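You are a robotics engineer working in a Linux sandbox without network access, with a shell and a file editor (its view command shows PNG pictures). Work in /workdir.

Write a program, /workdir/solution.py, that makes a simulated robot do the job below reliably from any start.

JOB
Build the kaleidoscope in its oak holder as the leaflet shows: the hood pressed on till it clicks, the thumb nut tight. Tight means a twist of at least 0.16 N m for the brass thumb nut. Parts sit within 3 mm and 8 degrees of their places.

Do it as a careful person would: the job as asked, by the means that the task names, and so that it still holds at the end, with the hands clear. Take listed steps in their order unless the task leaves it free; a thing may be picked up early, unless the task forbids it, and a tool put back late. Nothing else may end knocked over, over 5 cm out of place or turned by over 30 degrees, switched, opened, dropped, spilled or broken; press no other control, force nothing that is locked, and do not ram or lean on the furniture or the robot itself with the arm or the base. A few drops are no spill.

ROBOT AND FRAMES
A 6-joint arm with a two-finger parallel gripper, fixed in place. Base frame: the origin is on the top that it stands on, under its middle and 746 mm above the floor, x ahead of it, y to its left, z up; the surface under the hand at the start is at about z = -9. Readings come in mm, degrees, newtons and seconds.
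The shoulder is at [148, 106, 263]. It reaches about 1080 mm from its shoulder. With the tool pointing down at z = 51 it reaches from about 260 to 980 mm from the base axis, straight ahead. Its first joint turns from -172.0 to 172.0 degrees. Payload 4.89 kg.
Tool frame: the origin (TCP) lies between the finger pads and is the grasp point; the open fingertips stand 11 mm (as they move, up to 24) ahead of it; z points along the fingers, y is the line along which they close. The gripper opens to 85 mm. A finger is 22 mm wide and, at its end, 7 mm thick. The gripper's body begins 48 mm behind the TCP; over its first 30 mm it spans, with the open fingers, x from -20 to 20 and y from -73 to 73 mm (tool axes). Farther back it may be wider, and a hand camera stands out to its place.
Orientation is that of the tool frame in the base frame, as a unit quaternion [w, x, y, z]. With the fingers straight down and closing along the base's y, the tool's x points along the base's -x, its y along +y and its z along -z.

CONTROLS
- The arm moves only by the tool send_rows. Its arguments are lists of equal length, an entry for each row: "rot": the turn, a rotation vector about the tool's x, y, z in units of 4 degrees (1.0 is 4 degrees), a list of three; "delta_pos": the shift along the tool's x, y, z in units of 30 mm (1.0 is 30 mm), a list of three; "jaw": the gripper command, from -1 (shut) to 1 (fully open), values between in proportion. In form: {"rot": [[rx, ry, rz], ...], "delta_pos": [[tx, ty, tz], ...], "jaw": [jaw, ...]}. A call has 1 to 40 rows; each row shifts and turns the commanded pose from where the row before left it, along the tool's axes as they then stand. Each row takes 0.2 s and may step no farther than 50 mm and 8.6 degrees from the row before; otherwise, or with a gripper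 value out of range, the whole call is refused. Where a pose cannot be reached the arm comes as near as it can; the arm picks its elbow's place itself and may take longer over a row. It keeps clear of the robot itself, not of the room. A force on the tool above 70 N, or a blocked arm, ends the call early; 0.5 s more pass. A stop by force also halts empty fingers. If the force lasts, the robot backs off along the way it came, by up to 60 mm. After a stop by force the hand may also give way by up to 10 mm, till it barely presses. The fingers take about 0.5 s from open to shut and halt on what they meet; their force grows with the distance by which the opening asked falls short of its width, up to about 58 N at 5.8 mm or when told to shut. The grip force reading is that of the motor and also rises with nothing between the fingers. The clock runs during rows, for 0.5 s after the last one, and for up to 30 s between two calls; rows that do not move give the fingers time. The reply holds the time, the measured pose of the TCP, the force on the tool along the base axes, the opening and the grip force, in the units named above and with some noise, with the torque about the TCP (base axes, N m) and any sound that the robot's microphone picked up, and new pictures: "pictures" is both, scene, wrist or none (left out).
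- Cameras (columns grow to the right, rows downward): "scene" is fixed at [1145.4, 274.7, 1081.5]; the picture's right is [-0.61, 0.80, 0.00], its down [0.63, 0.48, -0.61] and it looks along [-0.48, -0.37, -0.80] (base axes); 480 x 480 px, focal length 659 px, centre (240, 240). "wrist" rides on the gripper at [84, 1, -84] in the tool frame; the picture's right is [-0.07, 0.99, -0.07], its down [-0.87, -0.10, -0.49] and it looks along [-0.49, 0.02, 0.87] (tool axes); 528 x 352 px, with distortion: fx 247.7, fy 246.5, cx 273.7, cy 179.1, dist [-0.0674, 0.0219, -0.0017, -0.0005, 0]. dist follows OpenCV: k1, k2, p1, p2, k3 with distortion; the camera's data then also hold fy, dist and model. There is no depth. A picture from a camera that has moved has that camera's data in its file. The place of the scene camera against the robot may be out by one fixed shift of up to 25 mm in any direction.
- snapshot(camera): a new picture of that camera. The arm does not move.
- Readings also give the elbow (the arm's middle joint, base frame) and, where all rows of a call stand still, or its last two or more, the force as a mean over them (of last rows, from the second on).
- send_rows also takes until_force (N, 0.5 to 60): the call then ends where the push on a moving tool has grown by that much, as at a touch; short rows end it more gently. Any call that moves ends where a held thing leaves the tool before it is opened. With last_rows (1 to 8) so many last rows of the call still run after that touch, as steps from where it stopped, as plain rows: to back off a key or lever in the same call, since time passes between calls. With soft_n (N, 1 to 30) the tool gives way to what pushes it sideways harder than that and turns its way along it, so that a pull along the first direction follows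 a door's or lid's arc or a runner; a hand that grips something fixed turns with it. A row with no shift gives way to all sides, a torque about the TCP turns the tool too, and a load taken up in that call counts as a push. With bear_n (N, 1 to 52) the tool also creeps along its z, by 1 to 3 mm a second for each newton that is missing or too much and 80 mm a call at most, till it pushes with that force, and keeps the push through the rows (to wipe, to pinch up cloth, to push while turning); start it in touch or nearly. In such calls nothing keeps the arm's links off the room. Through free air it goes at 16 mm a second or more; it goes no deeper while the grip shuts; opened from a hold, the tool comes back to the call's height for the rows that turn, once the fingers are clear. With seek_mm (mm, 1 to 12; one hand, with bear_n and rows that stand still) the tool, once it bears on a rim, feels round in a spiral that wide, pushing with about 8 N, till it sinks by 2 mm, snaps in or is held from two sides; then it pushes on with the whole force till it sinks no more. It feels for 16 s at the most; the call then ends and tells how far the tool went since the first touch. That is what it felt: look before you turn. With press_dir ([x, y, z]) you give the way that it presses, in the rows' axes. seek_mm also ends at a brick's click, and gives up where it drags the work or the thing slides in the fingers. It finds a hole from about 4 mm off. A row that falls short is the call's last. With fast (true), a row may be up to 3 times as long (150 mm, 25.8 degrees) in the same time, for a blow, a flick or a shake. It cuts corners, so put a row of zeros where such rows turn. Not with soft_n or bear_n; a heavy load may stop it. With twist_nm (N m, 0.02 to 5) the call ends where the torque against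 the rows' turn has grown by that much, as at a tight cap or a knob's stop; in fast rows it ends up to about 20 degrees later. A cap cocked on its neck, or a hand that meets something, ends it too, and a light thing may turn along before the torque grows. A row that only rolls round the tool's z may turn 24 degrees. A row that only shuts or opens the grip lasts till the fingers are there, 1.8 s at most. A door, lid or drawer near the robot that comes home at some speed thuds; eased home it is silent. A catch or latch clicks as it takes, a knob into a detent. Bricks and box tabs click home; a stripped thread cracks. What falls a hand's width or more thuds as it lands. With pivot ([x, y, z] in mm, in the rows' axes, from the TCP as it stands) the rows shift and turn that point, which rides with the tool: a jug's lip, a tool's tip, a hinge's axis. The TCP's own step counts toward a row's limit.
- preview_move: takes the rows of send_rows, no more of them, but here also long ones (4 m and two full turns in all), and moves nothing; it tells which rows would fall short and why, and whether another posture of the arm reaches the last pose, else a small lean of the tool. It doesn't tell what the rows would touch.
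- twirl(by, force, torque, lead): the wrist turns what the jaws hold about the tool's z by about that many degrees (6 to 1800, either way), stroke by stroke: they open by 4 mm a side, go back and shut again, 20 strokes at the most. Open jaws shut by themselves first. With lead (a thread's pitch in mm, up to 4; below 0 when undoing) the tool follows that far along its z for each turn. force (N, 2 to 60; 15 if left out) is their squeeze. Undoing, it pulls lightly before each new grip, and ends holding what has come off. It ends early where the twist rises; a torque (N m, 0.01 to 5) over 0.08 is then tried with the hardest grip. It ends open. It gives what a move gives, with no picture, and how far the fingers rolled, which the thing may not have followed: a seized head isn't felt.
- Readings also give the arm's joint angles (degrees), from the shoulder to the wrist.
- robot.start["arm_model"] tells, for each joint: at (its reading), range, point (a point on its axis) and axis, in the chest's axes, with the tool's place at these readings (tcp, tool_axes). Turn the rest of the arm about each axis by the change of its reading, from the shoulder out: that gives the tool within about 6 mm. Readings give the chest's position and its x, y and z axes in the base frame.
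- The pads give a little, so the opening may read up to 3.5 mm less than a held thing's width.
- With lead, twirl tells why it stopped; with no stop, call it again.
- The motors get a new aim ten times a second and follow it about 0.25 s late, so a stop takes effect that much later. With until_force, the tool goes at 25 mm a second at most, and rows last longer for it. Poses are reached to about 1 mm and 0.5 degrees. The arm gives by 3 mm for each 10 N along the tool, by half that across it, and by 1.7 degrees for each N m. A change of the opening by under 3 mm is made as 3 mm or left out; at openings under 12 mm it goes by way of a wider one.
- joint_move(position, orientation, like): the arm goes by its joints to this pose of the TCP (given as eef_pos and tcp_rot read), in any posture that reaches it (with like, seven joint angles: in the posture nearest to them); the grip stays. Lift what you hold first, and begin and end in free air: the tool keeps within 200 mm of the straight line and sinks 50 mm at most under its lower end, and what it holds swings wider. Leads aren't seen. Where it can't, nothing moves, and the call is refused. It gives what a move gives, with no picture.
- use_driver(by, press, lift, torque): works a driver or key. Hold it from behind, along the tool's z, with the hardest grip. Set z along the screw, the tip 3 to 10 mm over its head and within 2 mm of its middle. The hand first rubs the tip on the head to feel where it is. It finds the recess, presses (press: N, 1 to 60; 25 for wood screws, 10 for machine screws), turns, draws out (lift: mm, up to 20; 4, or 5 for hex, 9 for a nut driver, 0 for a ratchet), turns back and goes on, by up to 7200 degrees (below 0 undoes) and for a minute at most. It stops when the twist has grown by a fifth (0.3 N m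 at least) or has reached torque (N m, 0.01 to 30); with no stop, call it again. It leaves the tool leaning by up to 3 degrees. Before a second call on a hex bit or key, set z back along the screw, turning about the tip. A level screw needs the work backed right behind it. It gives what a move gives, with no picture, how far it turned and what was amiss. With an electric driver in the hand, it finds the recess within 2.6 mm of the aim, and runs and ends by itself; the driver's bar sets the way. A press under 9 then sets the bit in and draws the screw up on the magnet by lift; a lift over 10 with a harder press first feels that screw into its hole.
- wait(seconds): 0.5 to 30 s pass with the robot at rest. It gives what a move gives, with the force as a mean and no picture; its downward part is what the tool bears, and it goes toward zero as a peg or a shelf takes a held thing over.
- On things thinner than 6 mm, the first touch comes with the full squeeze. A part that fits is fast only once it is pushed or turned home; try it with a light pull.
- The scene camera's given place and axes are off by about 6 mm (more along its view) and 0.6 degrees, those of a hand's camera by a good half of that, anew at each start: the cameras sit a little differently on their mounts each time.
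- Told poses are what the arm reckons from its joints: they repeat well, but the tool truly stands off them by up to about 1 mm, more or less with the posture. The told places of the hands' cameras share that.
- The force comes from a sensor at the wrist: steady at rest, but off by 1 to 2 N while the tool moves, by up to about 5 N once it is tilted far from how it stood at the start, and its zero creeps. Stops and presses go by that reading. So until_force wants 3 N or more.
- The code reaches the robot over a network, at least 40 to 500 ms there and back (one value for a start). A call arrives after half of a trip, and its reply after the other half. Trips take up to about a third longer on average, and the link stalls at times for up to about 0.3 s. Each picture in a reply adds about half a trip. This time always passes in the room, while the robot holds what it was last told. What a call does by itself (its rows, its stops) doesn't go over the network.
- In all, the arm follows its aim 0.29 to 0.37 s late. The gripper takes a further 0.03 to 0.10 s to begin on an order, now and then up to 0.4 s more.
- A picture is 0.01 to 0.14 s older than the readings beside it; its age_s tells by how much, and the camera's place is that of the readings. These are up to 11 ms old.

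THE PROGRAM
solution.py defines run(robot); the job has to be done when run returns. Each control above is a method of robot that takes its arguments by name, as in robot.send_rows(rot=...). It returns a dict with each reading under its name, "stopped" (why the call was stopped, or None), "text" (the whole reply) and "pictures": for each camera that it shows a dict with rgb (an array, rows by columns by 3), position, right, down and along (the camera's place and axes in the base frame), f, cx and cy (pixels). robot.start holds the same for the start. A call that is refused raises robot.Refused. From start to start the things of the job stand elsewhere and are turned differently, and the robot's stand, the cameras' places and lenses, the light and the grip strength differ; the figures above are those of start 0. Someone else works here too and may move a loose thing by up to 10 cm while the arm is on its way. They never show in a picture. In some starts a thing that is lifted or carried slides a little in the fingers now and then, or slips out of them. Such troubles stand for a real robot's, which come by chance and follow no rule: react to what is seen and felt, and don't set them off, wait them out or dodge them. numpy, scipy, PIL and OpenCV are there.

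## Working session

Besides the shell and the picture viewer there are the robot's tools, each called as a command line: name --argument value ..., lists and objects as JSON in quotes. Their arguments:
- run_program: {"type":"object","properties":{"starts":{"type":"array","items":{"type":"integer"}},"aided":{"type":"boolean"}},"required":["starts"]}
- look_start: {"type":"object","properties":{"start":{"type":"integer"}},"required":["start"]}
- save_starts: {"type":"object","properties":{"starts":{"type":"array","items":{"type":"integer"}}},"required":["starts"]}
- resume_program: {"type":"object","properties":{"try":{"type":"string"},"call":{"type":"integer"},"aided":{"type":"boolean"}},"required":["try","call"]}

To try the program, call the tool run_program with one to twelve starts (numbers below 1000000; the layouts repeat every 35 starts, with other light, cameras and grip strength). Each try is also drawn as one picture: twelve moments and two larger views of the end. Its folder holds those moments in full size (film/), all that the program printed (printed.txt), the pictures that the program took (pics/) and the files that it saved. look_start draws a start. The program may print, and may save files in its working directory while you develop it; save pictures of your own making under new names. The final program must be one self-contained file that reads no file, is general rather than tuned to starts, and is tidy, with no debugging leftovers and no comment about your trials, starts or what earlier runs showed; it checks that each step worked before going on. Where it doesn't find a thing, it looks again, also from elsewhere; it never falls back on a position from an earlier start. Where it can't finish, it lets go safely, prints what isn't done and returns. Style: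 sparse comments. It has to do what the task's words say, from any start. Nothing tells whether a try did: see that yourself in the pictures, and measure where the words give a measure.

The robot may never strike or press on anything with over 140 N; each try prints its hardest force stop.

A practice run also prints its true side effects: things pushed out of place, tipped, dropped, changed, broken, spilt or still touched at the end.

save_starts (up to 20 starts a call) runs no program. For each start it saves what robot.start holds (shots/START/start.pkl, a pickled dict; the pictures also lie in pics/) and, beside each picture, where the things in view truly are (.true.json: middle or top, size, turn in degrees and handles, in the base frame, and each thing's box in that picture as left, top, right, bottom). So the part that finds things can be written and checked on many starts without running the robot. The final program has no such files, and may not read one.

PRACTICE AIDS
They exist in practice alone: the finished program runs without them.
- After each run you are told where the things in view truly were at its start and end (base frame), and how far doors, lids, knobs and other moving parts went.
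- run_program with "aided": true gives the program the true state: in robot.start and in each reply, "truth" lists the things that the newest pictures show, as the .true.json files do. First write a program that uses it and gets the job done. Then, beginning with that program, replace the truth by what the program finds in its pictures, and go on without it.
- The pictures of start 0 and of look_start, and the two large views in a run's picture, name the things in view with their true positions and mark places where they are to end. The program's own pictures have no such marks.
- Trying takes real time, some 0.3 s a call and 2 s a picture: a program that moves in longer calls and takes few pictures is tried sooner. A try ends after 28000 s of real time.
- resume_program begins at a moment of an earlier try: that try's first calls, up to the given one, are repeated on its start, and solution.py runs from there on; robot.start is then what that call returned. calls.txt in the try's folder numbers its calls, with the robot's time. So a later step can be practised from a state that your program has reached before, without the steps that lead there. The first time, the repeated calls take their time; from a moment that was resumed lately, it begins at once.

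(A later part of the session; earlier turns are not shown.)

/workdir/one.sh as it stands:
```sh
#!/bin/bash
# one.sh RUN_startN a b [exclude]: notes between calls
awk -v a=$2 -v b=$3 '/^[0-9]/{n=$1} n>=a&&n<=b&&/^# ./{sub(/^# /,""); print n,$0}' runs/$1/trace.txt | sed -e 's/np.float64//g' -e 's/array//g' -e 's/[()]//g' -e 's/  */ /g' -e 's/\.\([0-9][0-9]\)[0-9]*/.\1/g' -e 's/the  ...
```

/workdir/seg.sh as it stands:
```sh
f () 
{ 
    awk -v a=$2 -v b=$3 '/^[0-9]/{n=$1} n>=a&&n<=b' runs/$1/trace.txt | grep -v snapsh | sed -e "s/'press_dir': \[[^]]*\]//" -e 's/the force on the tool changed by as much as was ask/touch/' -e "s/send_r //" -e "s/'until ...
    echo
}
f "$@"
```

```bash
cd /workdir && cat src/40_arm.py src/45_room.py src/60_bench.py
```

```text
# ---------------------------------------------------------------- the arm

class Trouble(Exception):
    """A step did not go as planned."""


class Missing(Trouble):
    """A thing is nowhere to be seen."""


@dataclass
class Pose:
    """The TCP's place; the hand camera looks toward the heading, and pitch swings the fingers that way."""
    place: np.ndarray
    heading: float
    pitch: float = 0.0

    @cached_property
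    def axes(self):
        return turn([0, 0, self.heading]) @ turn([0, 180 - self.pitch, 0])

    def shifted(self, by):
        return replace(self, place=self.place + by)

    def at_height(self, z):
        return self.shifted((z - self.place[2]) * UP)


def along(poses, step):
    """The poses on the way through these, at most a step or eight degrees apart."""
    for a, b in zip(poses, poses[1:]):
        shift, swing, tilt = b.place - a.place, b.heading - a.heading, b.pitch - a.pitch
        count = int(np.ceil(max(np.linalg.norm(shift) / step, np.hypot(swing, tilt) / 8, b is poses[-1])))
        for share in np.linspace(0, 1, count + 1)[1:]:
            yield Pose(a.place + share * shift, a.heading + share * swing, a.pitch + share * tilt)


class Linkage:
    def __init__(self, start):
        model = start["arm_model"]
        points, axes, tcp = (np.array(model[k], float) for k in ("point", "axis", "tcp"))
        self.hand = (tcp - points[5]) @ axes[6]
        wrist = tcp - self.hand * axes[6]
        self.shoulder = points[0] + start["chest position"]
        self.offset = (wrist - points[0]) @ axes[1]
        links = np.diff([points[1], points[3], points[4], wrist], axis=0)
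        self.upper, self.fore, self.neck = np.linalg.norm(np.cross(links, axes[1]), axis=1)

    def swing(self, wrist):
        """The first joint's angle, which is also the heading with the last joint at its middle."""
        aside = np.arcsin(np.minimum(self.offset / apart(wrist, self.shoulder), 1))
        return bearing((wrist - self.shoulder).T) - np.degrees(aside)

    def unwound(self, pose):
        middle = self.swing(pose.place)
        return replace(pose, heading=middle + wrap(pose.heading - middle))

    def balls(self, places, axes):
        """For tool poses: how well they lie within the joints' ranges, and balls along wrist and forearm."""
        x, y, z = axes.transpose(2, 0, 1)
        wrist = places - self.hand * z
        across = level(self.swing(wrist) + 90)
        neck = np.cross(across, z)
        knuckle = wrist + self.neck * unit(neck)
        end = knuckle - (self.offset - 7) * across
        line, span = unit(end - self.shoulder), np.linalg.norm(end - self.shoulder, axis=1, keepdims=True)
        roll = np.degrees(np.arctan2(np.sum(neck * y, 1), np.sum(neck * x, 1)))
        ease = np.min([(self.upper + self.fore - 2 - span[:, 0]) / 8, (span[:, 0] - 160) / 20, (171 - abs(roll)) / 6,
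                       (apart(wrist, self.shoulder) - self.offset - 60) / 20, (np.linalg.norm(neck, axis=1) - 0.35) * 10])
        foot = (self.upper ** 2 - self.fore ** 2 + span ** 2) / (2 * span)
        elbow = self.shoulder + foot * line + np.sqrt(np.maximum(self.upper ** 2 - foot ** 2, 0)) * np.cross(line, across)
        links = ((wrist - 25 * z, wrist, 2, 45), (wrist, knuckle + 25 * unit(neck), 6, 46), (knuckle, end, 6, 46),
                 (end, elbow, 16, 63))
        return ease, np.vstack([balls_at(np.linspace(a, b, count), radius, 18) for a, b, count, radius in links])


class Arm:
    STILL = [0.0] * 6

    def __init__(self, robot):
        self.robot, self.mount, self.jaws, self.heard = robot, Mount(), 85.0, ""
        self.load = None  # the held part's model in the tool frame
        self.read(robot.start)
        self.eye = (np.array(robot.start["pictures"]["wrist"]["position"]) - self.place) @ self.axes
        self.down = -UP @ self.axes

    def read(self, reply):
        w, x, y, z = reply["tcp_rot"]
        self.place, self.axes = np.array(reply["eef_pos"], float), Rotation.from_quat([x, y, z, w]).as_matrix()
        self.opening, self.squeeze = reply["opening"], reply["grasp_force"]
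        self.stopped = reply["stopped"] or ""
        self.heard += str(reply.get("heard") or "")
        unwound = reply["joint angles"][0] - reply["joint angles"][-1]
        heading = unwound + wrap(bearing(self.axes[:, 1]) - 90 - unwound)
        self.pose = Pose(self.place, heading, bearing([-self.axes[2, 2], self.axes[:, 2] @ level(heading)]))

    def call(self, control, **arguments):
        try:
            self.read(control(**arguments))
        except self.robot.Refused as refusal:
            raise Trouble(f"a call was refused ({refusal})") from refusal

    def send(self, rows, **options):
        """Sends rows of turn (degrees) and shift (mm) in the tool's axes."""
        for first in range(0, len(rows), 40):
            some = np.array(rows[first:first + 40], float)
            self.call(self.robot.send_rows, rot=(some[:, :3] / 4).tolist(), delta_pos=(some[:, 3:] / 30).tolist(),
                      jaw=[self.jaws / 42.5 - 1] * len(some), **options)
            if self.stopped:
                break

    @staticmethod
    def row(start, end):
        return np.r_[Rotation.from_matrix(start.axes.T @ end.axes).as_rotvec(degrees=True),
                     (end.place - start.place) @ start.axes]

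    def go(self, *poses, gently=False):
        for stations in (poses, poses[-1:], poses[-1:]):
            way = [self, self.pose, *along([self.pose, *stations], 20 if gently else 36)]
            self.send([self.row(a, b) for a, b in zip(way, way[1:])] + [self.STILL],
                      **({"until_force": 7} if gently else {}))
            if self.stopped and ("left the tool" not in self.stopped or self.load and not self.holding):
                raise Trouble(self.stopped)
            if np.linalg.norm(self.place - poses[-1].place) < 4:
                return
        raise Trouble("the arm fell short")

    def settle(self, pose):
        """Comes down the last bit in steps that average out the arm's scatter."""
        self.go(pose.shifted(4.5 * UP), gently=True)
        self.down = -UP @ pose.axes
        for n in (1, 2, 3):
            miss = self.row(self, pose.shifted((6 - 1.5 * n) * UP))
            self.send([miss / n + np.r_[0, 0, 0, 1.5 * self.down], self.STILL], until_force=5)
            if self.stopped:
                break

    def sink(self, depth, force=5):
        """Goes straight down, slowly; tells whether it met something."""
        count = int(depth / 1.5) + 1
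        if depth > 0:
            self.send([np.r_[0, 0, 0, self.down * depth / count]] * count, until_force=force)
        return depth > 0 and bool(self.stopped)

    def bear(self, force, **options):
        self.send([self.STILL] * 10, bear_n=force, press_dir=self.down.tolist(), **options)

    def rise(self, by):
        self.send([np.r_[0, 0, 0, -by * self.down], self.STILL])

    def weigh(self):
        reply = self.robot.wait(seconds=0.5)
        return -reply.get("mean force", reply["ft_force"])[2]

    def grip(self, opening):
        self.jaws = float(np.clip(opening, 0, 85))
        self.send([self.STILL] * 3)

    @property
    def holding(self):
        return self.squeeze > 6 and self.opening > self.jaws + 0.5

    @property
    def held(self):
        return self.load.carried_by(self)

    def twirl(self, **options):
        self.call(self.robot.twirl, **options)
        self.jaws = float(np.clip(self.opening, 0, 85))

    def look(self):
        view = View(self.robot.snapshot(camera="wrist")["pictures"]["wrist"], self.mount)
        view.hand = self.place, self.axes, self.opening
        mask_hand(view, *view.hand, 0.5 if self.mount.error.any() else 7.0)
        return view
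# ---------------------------------------------------------------- keeping clear of things

STAND = [Block(rectangle(-150, 150, 170) + [0, -50], 0, 100), Block(circle(78, 60), 100, 330),
         Block(circle(28) + [-80, -180], 100, 800)]


def thinned(points, cell):
    return np.unique(np.round(points / cell), axis=0) * cell


def surface(body, step=4.0):
    points = []
    for block in body.blocks:
        rim = np.vstack([np.linspace(a, b, int(np.linalg.norm(b - a) / step) + 1, endpoint=False)
                         for a, b in zip(block.outline, np.roll(block.outline, -1, 0))])
        points += [flat(z, rim) for z in np.arange(block.z1, block.z0, -step)]
        points += [flat(block.z1, rim + share * (rim.mean(0) - rim)) for share in (0.2, 0.4, 0.6, 0.8)]
    return body.world(np.vstack(points))


class Room:
    """Points on everything that stands about, and ways for the arm between them."""

    def __init__(self, linkage):
        self.linkage, self.table = linkage, 0.0
        self.home = None  # a place in the middle of the arm's reach
        self.things = {}
        self.put("stand", surface(Body(STAND, np.ones(3), np.zeros(3), np.eye(3)), 12))

    def put(self, key, points):
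        self.things[key] = np.reshape(points, (-1, 3))
        self.tree = cKDTree(np.vstack(list(self.things.values())))

    def put_relief(self, key, tops, known):
        """Adds columns under the tops that belong to no known body; tall things may be wider below."""
        for body in known:
            if len(tops):
                own = surface(body)
                tops = tops[(cKDTree(own[:, :2]).query(tops[:, :2])[0] > 14) | (tops[:, 2] > own[:, 2].max() + 25)]
        tops = thinned(tops[cKDTree(tops).query_ball_point(tops, 12, return_length=True) >= 25], 6.0)
        tall = tops[tops[:, 2] > self.table + 125]
        tops = thinned(np.vstack([tops] + [tall + 12 * level(a) - 15 * UP for a in range(0, 360, 60)]), 6.0)
        columns = np.vstack([tops - drop * UP for drop in range(0, 160, 12)])
        self.put(key, thinned(columns[columns[:, 2] > self.table + 6], 6.0))

    def clearance(self, poses, hand):
        """The least share of the wanted room that the arm has at these poses; under zero it collides."""
        places, axes = map(np.array, zip(*[(pose.place, pose.axes) for pose in poses]))
        ease, links = self.linkage.balls(places, axes)
        if ease < -1:
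            return ease
        hands = np.tile(hand, (len(places), 1))
        hands[:, :3] = (places[:, None] + hand[:, :3] @ axes.transpose(0, 2, 1)).reshape(-1, 3)
        balls = np.vstack([links, hands])
        distance = self.tree.query(balls[:, :3], distance_upper_bound=82)[0]
        gap = np.minimum(distance, balls[:, 2] - self.table + 2) - balls[:, 3]
        return min(np.min(gap / np.where(gap > 0, balls[:, 4], 15)), ease, 1.0)

    def way_up(self, pose, hand, height):
        """The clearest of some ways from the pose up to the height, and its clearance."""
        if pose.place[2] > height - 3:
            return self.clearance([pose], hand), [pose]
        enough = 0.85 * self.clearance([pose], hand)
        best = -np.inf, [pose]
        dodges = [(rise, length * level(angle)) for length in (30, 70, 130, 200) for rise in (50, 0)
                  for angle in range(0, 360, 30)]
        for rise, aside in [(0, 0)] + dodges:
            risen = pose.at_height(min(pose.place[2] + rise, height))
            way = [pose, risen, risen.shifted(aside), risen.shifted(aside).at_height(height)]
            best = max(best, (self.clearance(along(way, 12), hand), way), key=lambda option: option[0])
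            if best[0] >= enough:
                break
        return best

    def route(self, start, goal, hand, height):
        """Poses up from the start and across, then poses down to the goal."""
        options = []
        for extra in (0, 40, 80, 120):
            (a, up), (b, down) = (self.way_up(pose, hand, height + extra) for pose in (start, goal))
            for share in (0, 0.25, 0.6, 1):
                over = [p.shifted(share * (self.home - p.place) * [1, 1, 0]) for p in (up[-1], down[-1])]
                over = [p.at_height(max(up[-1].place[2], down[-1].place[2])) for p in over if share] + down[-1:]
                across = self.clearance(along([up[-1], *over], 15), hand)
                options.append((min(b, across, max(a, 0.01)), up[1:] + over, down[-2::-1]))
                if across >= min(a, b, 0.8) - 0.05 and options[-1][0] > 0:
                    return options[-1][1:]
        clearance, there, down = max(options, key=lambda option: option[0])
        note("route", clearance, np.round([a, b, across], 2))
        if clearance < -0.1:
            raise Trouble("there is no clear way")
        return there, down
# ---------------------------------------------------------------- moving about and looking round

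LOOKOUT = 340.0


class Bench:
    """What is known of the workplace."""

    def __init__(self, robot):
        self.robot, self.arm = robot, Arm(robot)
        self.linkage = Linkage(robot.start)
        self.room = Room(self.linkage)
        self.cruise = 290.0
        self.barrel = self.holder = None
        self.loose, self.first_seen, self.last_seen = {}, {}, {}
        self.built, self.first_views, self.overview, self.decoys, self.on_table = [], [], [], [], []

    @property
    def tip(self):
        return self.barrel.world([AXLE_X, 0, AXLE_TOP])

    def seated(self, part):
        """The part's model at its place in the kaleidoscope."""
        return replace(self.barrel, blocks=part.blocks, place=self.barrel.world([AXLE_X * (not part.angular), 0, part.seat]))

    @property
    def fixed(self):
        return [self.barrel, self.holder, *map(self.seated, self.built)]

    @property
    def bodies(self):
        return [*self.fixed, *self.loose.values()]

    def hand(self):
        balls = hand_balls(self.arm.opening)
        if self.arm.load is None:
            return balls
        points = thinned(surface(self.arm.load), 8.0)
        return np.vstack([balls, np.column_stack([points, np.tile([0, 6], (len(points), 1))])])

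    def round_the_barrel(self, way):
        """Bends the last stretch, so that what is carried does not pass over the axle."""
        start, end = way[-2:]
        nearest = min(along([start, end], 10), key=lambda pose: apart(pose.place, self.tip))
        gap = apart(nearest.place, self.tip)
        bend = nearest.shifted((90 - gap) * level(bearing(nearest.place - self.tip)))
        needed = gap + 8 < min(apart(start.place, self.tip), apart(end.place, self.tip), 80) and apart(start.place, end.place) > 90
        free = needed and self.room.clearance(along([start, bend, end], 15), self.hand()) > 0.5
        return way[1:-1] + [bend] * int(free) + [end]

    def travel(self, goal):
        arm, goal = self.arm, self.linkage.unwound(goal)
        hanging = 0 if arm.load is None else arm.place[2] - arm.held.foot - 24
        there, down = self.room.route(arm.pose, goal, self.hand(), self.cruise + max(hanging, 0))
        if arm.load is not None:
            there = self.round_the_barrel([arm.pose, *there])
        arm.go(*there, gently=self.room.clearance(along([arm.pose, *there], 20), self.hand()) < 0.4)
        if down:
            arm.go(*down, gently=True)

    def view(self, target, heading, back, side=0.0, height=LOOKOUT):
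        """A picture of the target, with the camera as near to the wanted side of it as the arm allows."""
        wanted = target - back * level(heading) + side * level(heading + 90)
        for share in np.linspace(0, 1, 25):
            eye = wanted + share * (self.room.home - target) + share ** 4 * (target - wanted)
            middle = self.linkage.swing(eye)
            facing = middle + np.clip(wrap(heading - middle), -150, 150)
            pitch = np.clip(bearing([height + 95 - target[2], (target - eye) @ level(facing)]) - 17, -35, 30)
            pose = Pose(eye, facing, pitch)
            pose = pose.shifted(-pose.axes @ self.arm.eye).at_height(height)
            if self.room.clearance([pose, pose.shifted(15 * UP)], self.hand()) > 0.8:
                break
        with suppress(Trouble):
            self.travel(pose)
        return self.arm.look()

    def circle_round(self, target, height, way=1):
        middle = self.linkage.swing(target)
        rise = height + 95 - target[2]
        return [self.view(target, middle + way * angle, rise * np.tan(np.radians(slant)), height=height)
                for angle, slant in zip(range(-135, 136, 45), (17, 30, 17, -5, 36, 8, 17))]

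    def ring(self, radius, count):
        middle = self.linkage.swing(self.barrel.place)
        centre = self.barrel.place * [1, 1, 0]
        return [self.view(centre + radius * level(heading), heading, radius * 0.45)
                for heading in middle + 180 - (np.arange(count) + 0.5) * 360 / count]

    def calibrate(self, views):
        calibrate(views, self.arm.mount)
        for view in views:
            mask_hand(view, *view.hand, 1.0)

    def go_home(self, toward):
        """Swings about the first joint toward the work, up and away from the stand's pole and the wall."""
        arm, shoulder = self.arm, self.linkage.shoulder
        start, reach = bearing(arm.place - shoulder), apart(arm.place, shoulder)
        swing = wrap(bearing(toward - shoulder) - start)
        way = [shoulder + (reach + share ** 2 * (560 - reach)) * level(start + share * swing) for share in (0.12, 0.5, 1)]
        self.room.home = way[-1]
        with suppress(Trouble):
            arm.go(*(replace(arm.pose, place=place).at_height(LOOKOUT) for place in way))

    def find_barrel(self):
        views = []
        for _ in range(2):
            scene = View(self.robot.snapshot(camera="scene")["pictures"]["scene"], Mount())
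            middle = scene.on_plane([scene.centre], 0)[0]
            for place in [*barrel_places([scene], middle, 500)[:2], middle]:
                self.go_home(place)
                above = self.circle_round(place + 150 * UP, self.cruise)
                views += above
                self.calibrate(views)
                for near in barrel_places(above, place, 250):
                    barrel = fit_barrel(above, near)
                    note("barrel", barrel and (barrel.place, barrel.scale, barrel.match))
                    if barrel and barrel.match > 0.5:
                        self.set_barrel(barrel, above)
                        return views
        raise Trouble("the barrel was not found")

    def set_barrel(self, barrel, views):
        self.barrel = fit(barrel, views, [3, 3, 3, 0, 0, 3, 3, 4])
        note("fine", self.barrel.place, self.barrel.scale, self.barrel.yaw, self.barrel.match)
        self.holder = replace(self.barrel, blocks=HOLDER)
        self.cruise = max(self.tip[2], 185) + 42
        self.room.table = self.holder.foot
        self.map_barrel()

    def map_barrel(self):
        self.room.put("barrel", np.vstack([surface(body) for body in self.fixed]))

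    def survey(self):
        self.arm.grip(85)
        views = self.find_barrel()
        views += self.ring(240, 8)
        close = self.circle_round((self.barrel.place + self.tip) / 2, self.cruise)
        views += close
        self.calibrate(views)
        self.set_barrel(self.barrel, close)
        for part in ORDER:
            self.spot(part, views, self.barrel.place, 480)
        self.first_views, self.first_seen = views, {part: body for part, body in self.loose.items() if body.match > 0.65}
        self.on_table = np.vstack([self.barrel.place + 200 * level(np.arange(0.0, 360, 60)),
                                   *(body.place for body in self.loose.values())]) * [1, 1, 0]
        if len(self.loose) > 2:
            note("table", self.room.table, np.array([body.foot for body in self.loose.values()]))
            self.room.table = np.median([body.foot for body in self.loose.values()])
        self.room.put_relief("all round", relief(views, self.barrel.place, 520, self.room.table), self.bodies)

    def forget(self, part):
        self.loose.pop(part, None)
        self.room.put(part, [])

    def remember(self, part, body):
        self.loose[part], self.last_seen[part] = body, body.middle
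        self.room.put(part, surface(body))

    def candidates(self, part, views, middle, half, tilts):
        """Sightings on the table, the holder or what is built; with no tilts given, caught anywhere in any attitude."""
        scale, fixed = self.barrel.scale, self.fixed
        floors = [(middle, half, self.room.table)]
        if self.built and apart(middle, self.tip) < half + 50:
            below = self.seated(self.built[-1])
            floors += [(below.place, 56, self.built[-1].marks(below)[:, 2].mean()),
                       (self.holder.place, 60, self.holder.world([0, 0, HOLDER[0].z1])[2])]
        if tilts is None:
            heights = np.arange(self.room.table, self.tip[2] + 20, 6)
            found = [body for body in tumbled(part, views, middle, min(half, 130), heights, scale, fixed)
                     if body.foot < self.room.table + 30 or apart(body.middle, self.barrel.place) < 90]
        else:
            found = [body for (near, reach, floor), tilt in itertools.product(floors, tilts)
                     for body in sightings(part, tilt, views, near, reach, scale, floor, fixed)]
        for body in found:
            if tint_share(views, part.tint, part.marks(body)) > 0.25 and body.foot > self.room.table - 4:
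                shown, whole = (sum(len(visible_edges(body, v, others)[0]) for v in views) for others in (fixed, ()))
                yield body.doubted(max(0.75 - shown / (whole + 1), 0) * (0.7 if tilts else 1.2))

    def doubt(self, part, body):
        """Sightings count for less on other things, where they led to nothing, and where all is as it was at first."""
        crowded = any(apart(body.middle, b.middle) < apart(b.corners, b.middle).max() for b in self.bodies)
        in_vain = sum(other is part and apart(body.middle, decoy.middle) < 12 and abs(body.middle[2] - decoy.middle[2]) < 3
                      for other, decoy in self.decoys)
        as_at_first = 0.0
        if part in self.first_seen and apart(body.middle, self.first_seen[part].middle) > 25 and body.match > 0.4:
            as_at_first = ramp(fit(body, self.first_views, [1, 1, 1, 0, 0, 0, 0, 0], (2, 2)).match / body.match, 0.45, 0.7)
        note("doubt", part.name, body.middle.round(), round(body.match, 2), crowded, round(float(as_at_first), 2)) if body.match > 0.5 else 0
        return 0.1 * crowded + 0.2 * in_vain + 0.22 * as_at_first

    def spot(self, part, views, middle, half):
        self.forget(part)
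        found = []
        for tilts, enough, doubt in (([0], 1, 0), (part.tilts[1:], 0.75, 0), (None, 0.68, 0.1)):
            if not found or best(found).match < enough:
                found += [b.doubted(doubt + self.doubt(part, b)) for b in self.candidates(part, views, middle, half, tilts)]
        body = best(found)
        note("spot", part.name, body and (body.middle, round(body.match, 2), body.axes[:, 2]))
        if body is None or body.match < (0.4 if apart(body.middle, middle) < 5 else 0.48):
            return None
        self.remember(part, body)
        return body

    def refine(self, body, near, far=()):
        """The best fit to near views: resting as it is, else raised or leaning on something."""
        options = [fit(body, near, [3, 3, 0.3, 0, 0, 3, 0, 0], others=self.bodies)]
        for lean, doubt in ((0, 0.08), (7, 0.14)):
            free = fit(body, [*near, *far], [4, 4, 6, lean, lean, 3, 0, 0], (8, 6, 4, 2.5, 2), self.fixed)
            if free.foot > self.room.table - 2.5:
                options.append(fit(free, near, [2, 2, 0.5, 0, 0, 2, 0, 0], (3, 2), self.fixed).doubted(doubt))
        return best(options)

    def look_closer(self, part):
        """Looks at where the part was last seen, and maps what stands round it."""
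        for again in range(4):
            near = self.last_seen[part] * [1, 1, 0]
            middle = self.linkage.swing(near)
            overhung = BLUE_WHEEL in self.built and self.last_seen[part][2] < self.room.table + 60
            aim = near + 50 * UP + overhung * np.clip(195 - 1.5 * apart(near, self.tip), 0, 130) * level(bearing(near - self.tip))
            self.overview = [self.view(aim, middle + angle, 15, side)
                             for angle, side in zip((-60, -60, 0, 0, 60, 60), (75, -75, -75, 75, 75, -75))]
            body = self.spot(part, self.overview, near, 260 if again < 3 else 34)
            if body is None:
                return None
            if apart(body.middle, near) < 50:
                self.room.put_relief("near by", relief(self.overview, near, 260, self.room.table), self.bodies)
                return body
        return None

    def map_afresh(self, part, body):
        """Views from far apart clear away what only seemed to stand round the part, or has moved."""
        near, middle = body.middle, self.linkage.swing(body.middle)
        views = self.overview[::2] + [self.view(near + 50 * UP, middle - side / 3, abs(side), side / 2, self.cruise + 30)
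                                      for side in (-200, -120, 0, 120, 200)]
        neighbours = [other for other, seen in self.loose.items() if apart(seen.middle, near) < 130]
        self.remember(part, body)
        for other in neighbours:
            self.spot(other, views, near, 200)
        old = self.room.things["all round"]
        self.room.put("all round", old[apart(old, near) > 130])
        self.room.put_relief("near by", relief(views, near, 260, self.room.table), self.bodies)
        self.forget(part)

    def find(self, part):
        self.arm.grip(85)
        body = self.look_closer(part) if part in self.last_seen else None
        views = []
        for radius, count in ((200, 8), (430, 12)):
            if body is None:
                views += self.ring(radius, count) + self.circle_round(self.barrel.place, LOOKOUT)
                if self.spot(part, views, self.barrel.place, radius + 250):
                    body = self.look_closer(part)
        if body is None:
            raise Missing(f"the {part.name} was not found")
        return body
```

```bash
cd /workdir && cat src/80_build.py src/65_holds.py
```

```text
# ---------------------------------------------------------------- building

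TIGHT = 0.22
SEATED = 2.6


class Builder(Handler):
    def tipped(self, body, by):
        """The body as it stands when the barrel leans so that the axle's tip shifts by this much."""
        foot = self.barrel.world([0, 0, -RIM_HEIGHT])
        lean = turn(np.degrees(np.cross(UP, by)) / (self.tip[2] - foot[2]))
        return replace(body, place=foot + lean @ (body.place - foot), axes=lean @ body.axes)

    def sight(self, body, views, slack=2.0):
        """Fits something on the barrel, which has play in its holder and leans under the wheels' weight."""
        return best(fit(self.tipped(body, out * self.barrel.axes[:, 0]), views, [3, 3, slack, 0, 0, 0, 0, 0],
                        others=[self.barrel] * (body.blocks is not AXLE_END)).doubted(0.004 * abs(out)) for out in (0, -6.5, -3, 3, 6.5))

    def lean_to(self, on_axle):
        z = self.barrel.local(on_axle)[2]
        miss = on_axle - self.barrel.world([AXLE_X, 0, z])
        self.barrel = self.tipped(self.barrel, miss * (AXLE_TOP + RIM_HEIGHT) / (z + RIM_HEIGHT))

    @property
    def axle_end(self):
        return replace(self.barrel, blocks=AXLE_END, place=self.tip)

    def follow_lean(self, views):
        seen = (self.sight(self.seated(self.built[-1]), views) if SLEEVE in self.built
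                else self.sight(self.axle_end, views, 0.1))
        note("", (before := self.tip) is None or "")
        if seen.match > 0.3:
            self.lean_to(seen.place)
        end = fit(self.axle_end, views, [1, 1, 0, 0, 0, 0, 0, 0], (2.5, 2))
        note("lean", (self.tip - before)[:2], round(seen.match * 100), (end.place - self.tip)[:2], round(end.match, 2))
        if end.match > 0.45:
            self.lean_to((self.tip + end.place) / 2)

    def look_down(self, heading, height):
        """Pictures from right over the axle, past whatever is in the hand."""
        views = []
        for side in (35, -35):
            pose = Pose(self.tip, heading).at_height(height)
            self.travel(pose.shifted(pose.axes @ [-58, side, 0]))
            views.append(self.arm.look())
        return views

    def putting(self, top, heading):
        """The pose that holds the part upright with its top at this place."""
        pose = Pose(top, heading, upright_pitch(self.arm.load))
        return self.linkage.unwound(pose.shifted(-pose.axes @ self.arm.load.place))

    def feed(self, part):
        """Lowers the part onto its seat, feeling for the way in if it meets an edge."""
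        arm, tall = self.arm, self.barrel.scale[2]
        heading = self.barrel_heading(face_side(arm.load)) if part.angular else self.axle_heading
        arm.heard = ""
        for n in range(15):
            if n % 3 == 0:
                if not part.angular:
                    self.follow_lean(self.look_down(heading, self.cruise + 22))
                mouth = self.barrel.world([0, 0, PRISM.seat * (part is HOOD)]) if part.angular else self.tip
                seat, entry = self.seated(part).place, mouth + part.height * tall * UP
                self.travel(self.putting(entry + 11 * UP, heading))
                self.follow_slide(part)
            aside = (0.9 if part.angular else 0.4) * np.sqrt(n) * level(137.5 * n)
            pose = self.putting(entry + 3 * UP + aside, heading)
            if abs(pose.pitch) > 8 or abs(arm.load.place[0]) > 7:
                raise Trouble(f"the {part.name} has slid too far")
            arm.settle(pose)
            for _ in range(3):
                arm.sink(arm.held.place[2] - seat[2] + 2)
                note("sunk", part.name, round((arm.held.place[2] - seat[2]) / tall, 1), (arm.held.place - seat)[:2])
                self.check_hold(part)
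                if seat[2] + part.short * tall < arm.held.place[2] < entry[2] - 8:
                    arm.bear(6, seek_mm=2)
                    note("seek", round((arm.held.place[2] - seat[2]) / tall, 1), (arm.held.place - seat)[:2])
                if arm.held.place[2] < seat[2] + part.short * tall:
                    return
                if arm.held.place[2] > entry[2] - 8:
                    break
            note("PECK")
            arm.go(arm.pose.at_height(pose.place[2] + 5))
        raise Trouble(f"the {part.name} does not go on")

    def press_hood(self):
        """Presses with the fingertips on the brass on both sides of the window; tells whether it clicked."""
        arm, hood = self.arm, self.seated(HOOD)
        face = min((1, -1), key=lambda f: abs(self.barrel_heading(f) - arm.pose.heading))
        pose = Pose(hood.place + (tip_depth(32) + 4) * UP, self.barrel_heading(face))
        x, y, _ = pose.axes.T
        pose = pose.shifted(-4.7 * hood.scale[0] * face * y - 2 * np.sign(x @ hood.axes[:, 0]) * x)
        arm.grip(32 * hood.scale[0])
        self.travel(pose.at_height(self.cruise))
        for again in range(3):
            arm.settle(pose)
            arm.sink(8)
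            for force in (12, 26, 40, 52):
                arm.bear(force)
                if self.clicked:
                    break
            if again and not self.clicked:
                arm.sink(4, force=10)
            note("pressed", arm.heard, force, arm.place[2] - tip_depth(32) - hood.place[2])
            arm.rise(28)
            if self.clicked:
                break
        return self.clicked

    @property
    def clicked(self):
        return "snap" in self.arm.heard or "click" in self.arm.heard

    def tighten(self, nut):
        """Gives the nut some turns; tells whether it came tight."""
        arm = self.arm
        pose, width = centred(nut, Pose(nut.place, self.axle_heading))
        pose = pose.shifted((tip_depth(width - 2) - NUT.bite * nut.scale[2]) * UP)
        if arm.load is None:
            arm.grip(width + 16)
            self.travel(pose.shifted(HOVER * UP))
            arm.settle(pose)
        elif np.linalg.norm(pose.place - arm.place) > 1.5 or abs(arm.pose.pitch) > 2:
            note("RECENTRE", pose.place - arm.place)
            self.release()
            arm.settle(pose)
        arm.load = None
        self.last_seen[NUT] = nut.place
        arm.twirl(by=900, force=20, torque=TIGHT, lead=1.0)
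        note("twirl", arm.stopped, (arm.place - pose.place).round(1), self.robot.log[-1][2].get("fingers rolled"))
        tight = "torque" in arm.stopped
        arm.grip(width + 16)
        return tight

    def on_barrel(self, part):
        """The part as it is seen on or over its seat, if it is there."""
        self.arm.grip(85)
        seated, self.overview = self.seated(part), []
        highest = 20 if part.angular else self.tip[2] - seated.foot
        for heading in (self.axle_heading, self.easiest(self.axle_heading + np.array([80, -80]))):
            self.travel(Pose(self.tip, heading).at_height(self.cruise))
            self.overview += [self.arm.look(), *self.look_down(heading, self.cruise)]
            fits = [self.sight(seated.shifted(rise * seated.axes[:, 2]), self.overview) for rise in np.arange(0, highest, 6)]
            body = best(b.doubted(b.place[2] < seated.place[2] - 1.5 * SEATED) for b in fits)
            note("in place", part.name, body.place - seated.place, round(body.match, 2))
            if body.match > 0.55:
                break
        if body.match < 0.45:
            return None
        if not part.angular:
            self.lean_to(body.place)
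        return body

    def move_aside(self, part):
        """Takes the part away from where the wheels will hang over it."""
        self.failed = []
        for _ in range(4):
            if part not in self.loose or apart(self.loose[part].middle, self.tip) > 50 * self.barrel.scale[0] + 50:
                return
            with suppress(Trouble):
                self.pick(part, self.find(part))
            self.let_go(part)
            self.find(part)

    def add(self, part):
        """Puts the part on and fastens it; after any mishap it goes on from what it sees."""
        body, proofs = None, {HOOD: 1, NUT: 2}.get(part, 0)
        self.failed = []
        for _ in range(20):
            note("=====", part.name)
            gap = np.inf if body is None else body.place[2] - self.seated(part).place[2]
            if proofs <= 0 and gap < SEATED:
                self.built.append(part)
                self.map_barrel()
                return
            try:
                if part is HOOD and gap < 2 * SEATED:
                    proofs -= self.press_hood()
                elif part is NUT and gap < NUT.short:
                    proofs -= self.tighten(body)
                elif self.pick(part, body or self.find(part)):
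                    self.feed(part)
                    if part is NUT:
                        self.tighten(self.arm.held)
                    else:
                        self.last_seen[part] = self.arm.place
                        self.release()
                        self.arm.go(self.arm.pose.at_height(self.cruise))
            except Missing:
                raise
            except Trouble as trouble:
                print(f"With the {part.name}: {trouble}.")
                note("TROUBLE", trouble, self.arm.place)
            self.let_go(part)
            body = self.on_barrel(part) if apart(self.arm.place, self.tip) < 90 else None
        raise Trouble(f"the {part.name} could not be fitted")


def run(robot):
    builder = Builder(robot)
    try:
        builder.survey()
        for step, part in enumerate(ORDER):
            if part is BLUE_WHEEL:
                for later in ORDER[step + 1:]:
                    builder.move_aside(later)
            builder.add(part)
        print("The kaleidoscope is built.")
    except Trouble as trouble:
        print(f"Stopped: {trouble}. Not done:", ", ".join(p.name for p in ORDER if p not in builder.built))
    with suppress(Trouble):
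        builder.arm.go(builder.arm.pose.at_height(LOOKOUT), gently=True)
# ---------------------------------------------------------------- ways to hold a part

@dataclass
class Hold:
    pose: Pose
    width: float
    cost: float
    swing: float = None  # change of pitch with which the part is set down again; None if it can be fitted as it is
    skims: bool = False
    spare: float = 20.0  # how much wider than the part the fingers come down


def gripped_outline(held):
    return held.world(flat(0, held.blocks[0].outline))


def centred(body, pose):
    """The pose with the part midway between the pads, and the part's width there."""
    across = gripped_outline(body.seen_from(pose))[:, 1]
    return pose.shifted((across.max() + across.min()) / 2 * pose.axes[:, 1]), np.ptp(across)


def upright_pitch(held):
    """The hand's pitch at which the held part stands upright."""
    return bearing(-held.axes[[2, 0], 2])


def face_side(held):
    """Which finger, 1 or -1 along the tool's y, lies on a face of a three-sided part."""
    return np.sign(np.cos(np.radians(3 * bearing(held.axes[1]))))


def headings(part, body):
    """Headings in which the pads meet the part squarely, each with a cost for what is amiss."""
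    for heading in (bearing(body.axes[:, 2]) + np.array([0, 180]) if body.lying
                    else body.yaw + 90 + np.arange(0, 360, 60 if part.angular else 15)):
        yield heading, 4 * abs(body.axes[:, 2] @ level(heading + 90))


def standing_holds(part, body):
    """Holds in which the pads reach the part's bite down its sides."""
    up = body.axes[:, 2]
    for (heading, askew), pitch in itertools.product(headings(part, body),
                                                     (0, 10, -10, 18, -18, 26, -26, 34, -34, -43, -52, -60)):
        pose, width = centred(body, Pose(body.world([0, 0, -part.bite]), heading, pitch))
        x, _, z = pose.axes.T
        slant = upright_pitch(body.seen_from(pose))
        edge = np.clip(slant / 4, -6, 6)
        pose = pose.shifted((11 - abs(edge)) * abs(x @ up) * up - edge * x - tip_depth(width - 2) * z)
        ready = pitch == 0 and up[2] > np.cos(np.radians(2))
        yield Hold(pose, width, askew + 0.5 * (not ready) + 0.01 * abs(slant), None if ready else slant - pitch)


def pad_place(held, pitches, width, skim):
    """Where the pads' front edge holds most of the part and clears the table in both pitches; and how much."""
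    x, z = np.mgrid[-40:41, -25:26].reshape(2, -1) * 1.0
    outline = gripped_outline(held)
    contact = outline[outline[:, 1] > outline[:, 1].max() - 0.8].mean(0)
    line = contact - np.arange(0.5, -held.blocks[0].z0 * held.scale[2])[:, None] * held.axes[:, 2]
    inside = np.minimum(11 - np.abs(line[:, :1] - x), z - line[:, 2:])
    hold = ramp(inside, -3 * skim, 3 - 3 * skim).sum(0)
    palm = hand_balls(width)
    palm = palm[palm[:, 2] < -50] - [0, 0, tip_depth(width), 0, 0]
    for pitch, gap in zip(pitches, (-0.5 if skim else 1.5, 1.0)):
        up = Pose(UP, 0, pitch).axes[2]
        lowest = min(-11 * abs(up[0]) - gap, np.min(palm[:, :3] @ up - palm[:, 3] - 0.7 * palm[:, 4]))
        hold *= x * up[0] + z * up[2] + lowest > (held.corners @ up).min()
    k = np.argmax(hold - 0.05 * np.hypot(x, z - 6))
    return np.array([x[k], 0, z[k]]), hold[k]


def swings(part, body, pose):
    """Changes of pitch that turn a fallen part a quarter toward upright, each with a cost."""
    goals = [0, 180] if part.reversible else [0]
    for goal, short in itertools.product(goals, {0, part.steady / 2, part.steady}) if body.lying else ((90, 0), (-90, 0)):
        swing = wrap(upright_pitch(body.seen_from(pose)) + goal - pose.pitch)
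        yield swing - np.sign(swing) * short, 0.2 * short / (part.steady + 1)


def righting_holds(part, body):
    skims = body.lying and part.angular
    for (heading, askew), pitch in itertools.product(headings(part, body),
                                                     [0] if skims else (36, 28, 20, 0, -20, -36, -54, -60)):
        pose, width = centred(body, Pose(body.middle, heading, pitch))
        for swing, cost in swings(part, body, pose):
            if -95 < pitch + swing < 40:
                place, length = pad_place(body.seen_from(pose), (pitch, pitch + swing), width, skims)
                if length > 2:
                    yield Hold(pose.shifted(pose.axes @ (place - tip_depth(width - 2) * UP)), width,
                               askew + cost + 0.08 * max(8 - length, 0), swing, skims)


def carrying_holds(part, body):
    """Holds that are good enough to take a fallen part to a better place."""
    for heading, pitch in itertools.product(bearing(body.axes[:, 1]) + np.arange(0, 360, 15),
                                            (0, 18, -18, 26, -26, 34, -34, -45)):
        pose = Pose(body.middle, heading, pitch)
        x, y, z = pose.axes.T
        across = (body.corners - pose.place) @ y
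        width, depth = np.ptp(across), min((pose.place[2] - body.foot - 1.5 - 11 * abs(x[2])) / -z[2], 6)
        if width < 60 and not (part.angular and body.lying and abs(y @ body.axes[:, 2]) < 0.65):
            yield Hold(pose.shifted((across.min() + width / 2) * y + (depth - tip_depth(width - 2)) * z), width,
                       0.8 + 0.004 * abs(pitch) + (0.02 if part.angular else 0.005) * width, 0.0)


def edge_holds(part, body):
    """Holds on the two lower edges of a long part, to stand it up or else to take it to a better place."""
    for (heading, _), pitch, offset in itertools.product(headings(part, body), (0, 14, 26, 36, -20, -40), range(-50, 51, 10)):
        section = body.world(flat(offset - part.height / 2, body.blocks[0].outline))
        low = section[:, 2].min()
        pose, width = centred(body, Pose(section.mean(0), heading, pitch).at_height(low + 2))
        pose = pose.shifted(-pose.axes @ [11 * np.sign(pitch), 0, tip_depth(width)])
        cost = 0.003 * abs(pitch) + 0.008 * abs(offset) - 0.15 * np.clip(low - body.foot - 2, 0, 3)
        yield Hold(pose, width, cost + 0.8, 0.0, skims=True)
        for swing, _ in swings(part, body, pose):
            if -95 < pitch + swing < 40 and body.seen_from(pose).carried_by(Pose(0 * UP, 0, pitch + swing)).foot < -60:
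                yield Hold(pose, width, cost, swing, skims=True)
```

```bash
cd /workdir && ./one.sh 036_start161 0 60; ./seg.sh 036_start161 0 12 200; cat runs/036_start161/printed.txt | tail -20
```

```text
5 route -1.21 [-3.84 1. -1.35]
6 route -1.19 [-3.84 1. -1.47]
7 route -1.05 [-3.84 1. -1.1 ]
8 route -1.01 [-3.84 1. -1.26]
9 route -1.04 [-3.84 1. -1.39]
10 route -1.12 [-3.84 1. -1.13]
11 route -1.21 [-3.84 1. -1.24]
12 calibrate 1082 [ 0.03 0.02 0.01 -0.02 0.03 0.01] 0.32
12 barrel [ 217.29, -679.36, 138.77], [0.88, 0.88, 1.05], 0.74
12 fine [ 215.93 -679.02 140.16] [0.88 0.88 1.25] -135.80 0.66
12 route -1.03 [-3.84 1. -1.26]
13 route -1.34 [-3.84 1. -1.39]
14 route -1.05 [-3.84 1. -1.29]
15 route -1.04 [-3.84 1. -1.17]
16 route -1.02 [-3.84 1. -1.49]
17 route -1.14 [-3.84 1. -1.36]
18 route -1.10 [-3.84 0.91 -1.15]
19 route -1.14 [-3.84 1. -1.47]
20 route -1.07 [-3.84 1. -1.08]
21 route -1.07 [-3.84 1. -1.35]
22 route -1.04 [-3.84 1. -1.49]
23 route -1.02 [-3.84 1. -1.11]
24 route -1.17 [-3.84 1. -1.28]
25 route -1.05 [-3.84 1. -1.37]
26 route -1.08 [-3.84 1. -1.15]
27 calibrate 2091 [ 0.02 0.09 -0.02 -0.04 0.2 -0.03] 0.40
27 fine [ 216.29 -677.04 140.43] [0.88 0.88 1.29] -135.82 0.65
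27 doubt mirror prism [ 457. -842. -36.] 0.56 False 0.0
27 doubt mirror prism [ 364. -942. -36.] 0.68 False 0.0
27 doubt mirror prism [ 251. -955. -35.] 0.61 False 0.0
27 spot mirror prism [ 363.67, -942.26, -35.75], 0.68, [-0.91, -0.41, 0. ]
27 doubt hood [ 172. -704. -33.] 0.63 True 0.0
27 doubt hood [-126. -444. -32.] 0.76 False 0.0
27 doubt hood [ 173. -711. -29.] 0.54 True 0.0
27 doubt hood [ 400. -631. -30.] 0.5 False 0.0
27 spot hood [-126.43, -443.81, -31.98], 0.76, [ 0.82, -0.57, 0. ]
27 doubt sleeve [-118. -441. -26.] 0.53 True 0.0
27 doubt sleeve [-132. -438. -37.] 0.63 True 0.0
27 doubt sleeve [ 429. -597. -38.] 0.68 False 0.0
27 doubt sleeve [ 156. -707. -40.] 0.61 False 0.0
27 doubt sleeve [ 392. -590. -40.] 0.53 False 0.0
27 doubt sleeve [ 430. -635. -38.] 0.53 False 0.0
27 doubt sleeve [ 168. -724. -41.] 0.56 False 0.0
27 doubt sleeve [ 89. -966. -38.] 0.58 False 0.0
27 doubt sleeve [ 133. -697. -3.] 0.67 False 0.0
27 doubt sleeve [ 133. -697. -4.] 0.67 False 0.0
27 spot sleeve [ 429.06, -597.36, -37.87], 0.68, [0.87, 0.49, 0. ]
27 doubt blue wheel [ 238. -511. -26.] 0.75 False 0.0
27 spot blue wheel [ 237.77, -510.55, -26.34], 0.75, [0., 0., 1.]
27 doubt spacer [ 529. -832. -40.] 0.61 False 0.0
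27 doubt spacer [ 173. -1071. -40.] 0.54 False 0.0
27 doubt spacer [ -33. -913. -41.] 0.58 False 0.0
27 doubt spacer [ 50. -1001. -40.] 0.53 False 0.0
27 doubt spacer [ 526. -830. -39.] 0.97 False 0.0
27 doubt spacer [ 201. -1019. -38.] 0.9 False 0.0
27 doubt spacer [ 170. -1080. -38.] 0.66 False 0.0
27 doubt spacer [ 296. -932. -38.] 0.78 True 0.0
27 doubt spacer [ 396. -1027. -38.] 0.82 True 0.0
27 doubt spacer [ 363. -1002. -38.] 0.68 True 0.0
27 doubt spacer [ 350. -991. -38.] 0.53 True 0.0
27 doubt spacer [ -33. -911. -39.] 0.8 False 0.0
27 doubt spacer [ 51. -1003. -38.] 0.65 False 0.0
27 doubt spacer [ -33. -896. -38.] 0.8 False 0.0
27 spot spacer [ 526.2 , -830.29, -38.57], 0.97, [0.66, 0.75, 0. ]
27 doubt red wheel [ 404. -604. -26.] 0.66 False 0.0
27 doubt red wheel [ 147. -676. 119.] 0.98 False 0.0
27 spot red wheel [ 146.55, -675.78, 118.57], 0.88, [0.63, 0.61, 0.48]
27 doubt thumb nut [ 403. -639. -35.] 0.51 False 0.0
27 doubt thumb nut [ 438. -587. -36.] 0.55 True 0.0
27 doubt thumb nut [ 413. -640. -34.] 0.68 False 0.0
27 doubt thumb nut [ 381. -587. -36.] 0.66 False 0.0
27 doubt thumb nut [ 444. -589. -36.] 0.63 True 0.0
27 doubt thumb nut [ 157. -699. -35.] 0.56 True 0.0
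27 doubt thumb nut [-120. -429. -35.] 0.61 True 0.0
27 doubt thumb nut [ 173. -728. -35.] 0.62 False 0.0
27 doubt thumb nut [ 83. -957. -36.] 0.73 False 0.0
27 doubt thumb nut [ 253. -511. -37.] 0.76 True 0.0
27 doubt thumb nut [ 393. -586. -41.] 0.67 False 0.0
27 spot thumb nut [ 83. , -956.82, -35.58], 0.73, [-0.8, -0.6, 0. ]
27 table -45.71 [-45.94 -48.83 -44.62 -39.44 -46.29 73.54 -47.45]
27 ===== mirror prism
28 route -1.22 [-3.84 1. -1.36]
29 route -1.05 [-3.84 1. -1.35]
30 route -1.08 [-3.84 1. -1.49]
31 route -1.10 [-3.84 0.89 -1.49]
32 route -1.00 [-3.84 1. -1.25]
33 route -1.11 [-3.84 1. -1.26]
34 doubt mirror prism [ 364. -942. -36.] 0.65 False 0.0
34 doubt mirror prism [ 246. -948. -36.] 0.59 False 1.0
34 doubt mirror prism [ 458. -843. -36.] 0.55 False 1.0
34 spot mirror prism [ 363.69, -942.45, -36.13], 0.65, [-0.92, -0.4 , 0. ]
34 pose -inf None
34 route -1.08 [-3.84 1. -1.32]
35 route -1.00 [-3.84 0.91 -1.46]
36 route -1.08 [-3.84 1. -1.49]
37 route -1.15 [-3.84 1. -1.42]
38 route -1.19 [-3.84 0.91 -1.28]
39 pose -inf None
39 TROUBLE there is no room for the hand [-151.2 -539.7 486.9]
40 ===== mirror prism
41 route -1.22 [-3.84 1. -1.36]
42 route -1.05 [-3.84 1. -1.35]
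43 route -1.08 [-3.84 1. -1.49]
44 route -1.10 [-3.84 0.88 -1.49]
45 route -1.00 [-3.84 1. -1.25]
46 route -1.11 [-3.84 1. -1.26]
47 doubt mirror prism [ 363. -942. -36.] 0.65 False 0.0
47 doubt mirror prism [ 458. -843. -36.] 0.56 False 1.0
47 doubt mirror prism [ 136. -1147. -36.] 0.5 False 1.0
47 spot mirror prism [ 363.46, -941.7 , -36.02], 0.45, [-0.91, -0.41, 0. ]
47 pose -inf None
47 route -1.08 [-3.84 1. -1.32]
48 route -1.00 [-3.84 0.97 -1.46]
49 route -1.08 [-3.84 1. -1.49]
50 route -1.15 [-3.84 1. -1.42]
51 route -1.19 [-3.84 0.96 -1.28]
52 pose -inf None
1 3  1.3 [-151.2, -540.0, 487.9] F [-0.4, 0.1, 0.2] T [-0.02, -0.05, 0.02] o 85.1 0.1  
3 18  2.6 [-151.2, -539.7, 486.9] F [0.2, 0.0, 0.1] T [0.01, 0.04, 0.03] o 85.1 0.0  {'out of reach, approached as far as the arm can': "row 2 (row 2: the arm would meet the robot's body; short by 30.
4 14  3.8 [-151.2, -539.7, 486.9] F [0.0, 0.3, 0.8] T [-0.05, 0.02, 0.03] o 85.1 0.1  {'out of reach, approached as far as the arm can': "row 2 (row 2: the arm would meet the robot's body; short by 34
5 14  4.9 [-151.2, -539.7, 486.9] F [-0.1, -0.1, 0.4] T [0.02, 0.0, 0.02] o 85.1 0.1  {'out of reach, approached as far as the arm can': "row 2 (row 2: the arm would meet the robot's body; short by 34
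# route -1.2126137578561895 [-3.84  1.   -1.35]
# route -1.196157425889832 [-3.84  1.   -1.47]
# route -1.0515978511630617 [-3.84  1.   -1.1 ]
# route -1.0112365380639734 [-3.84  1.   -1.26]
# route -1.0452765024035102 [-3.84  1.   -1.39]
# route -1.128175071676722 [-3.84  1.   -1.13]
# route -1.2116317912697003 [-3.84  1.   -1.24]
# calibrate 1082 [ 0.03  0.02  0.01 -0.02  0.03  0.01] 0.32283148803381484
# barrel (array([ 217.29, -679.36,  138.77]), array([0.88, 0.88, 1.05]), 0.7450969476556052)
# fine [ 215.93 -679.02  140.16] [0.88 0.88 1.25] -135.807027179063 0.663054104312146
# route -1.0344505835965947 [-3.84  1.   -1.26]

Traceback (most recent call last):
  File "solution.py", line 1807, in run
    try: _run(L)
         ~~~~^^^
  File "solution.py", line 1780, in run
    builder.add(part)
    ~~~~~~~~~~~^^^^^^
  File "solution.py", line 1754, in add
    elif self.pick(part, body or self.find(part)):
         ~~~~~~~~~^^^^^^^^^^^^^^^^^^^^^^^^^^^^^^^
  File "solution.py", line 1429, in pick
    hold = self.first_hold(part, body)
  File "solution.py", line 1398, in first_hold
    self.decoys += [(part, body)] * (body.match < 0.7)
                   ~~~~~~~~~~~~~~~^~~~~~~~~~~~~~~~~~~~
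TypeError: can't multiply sequence by non-int of type 'numpy.bool'
```

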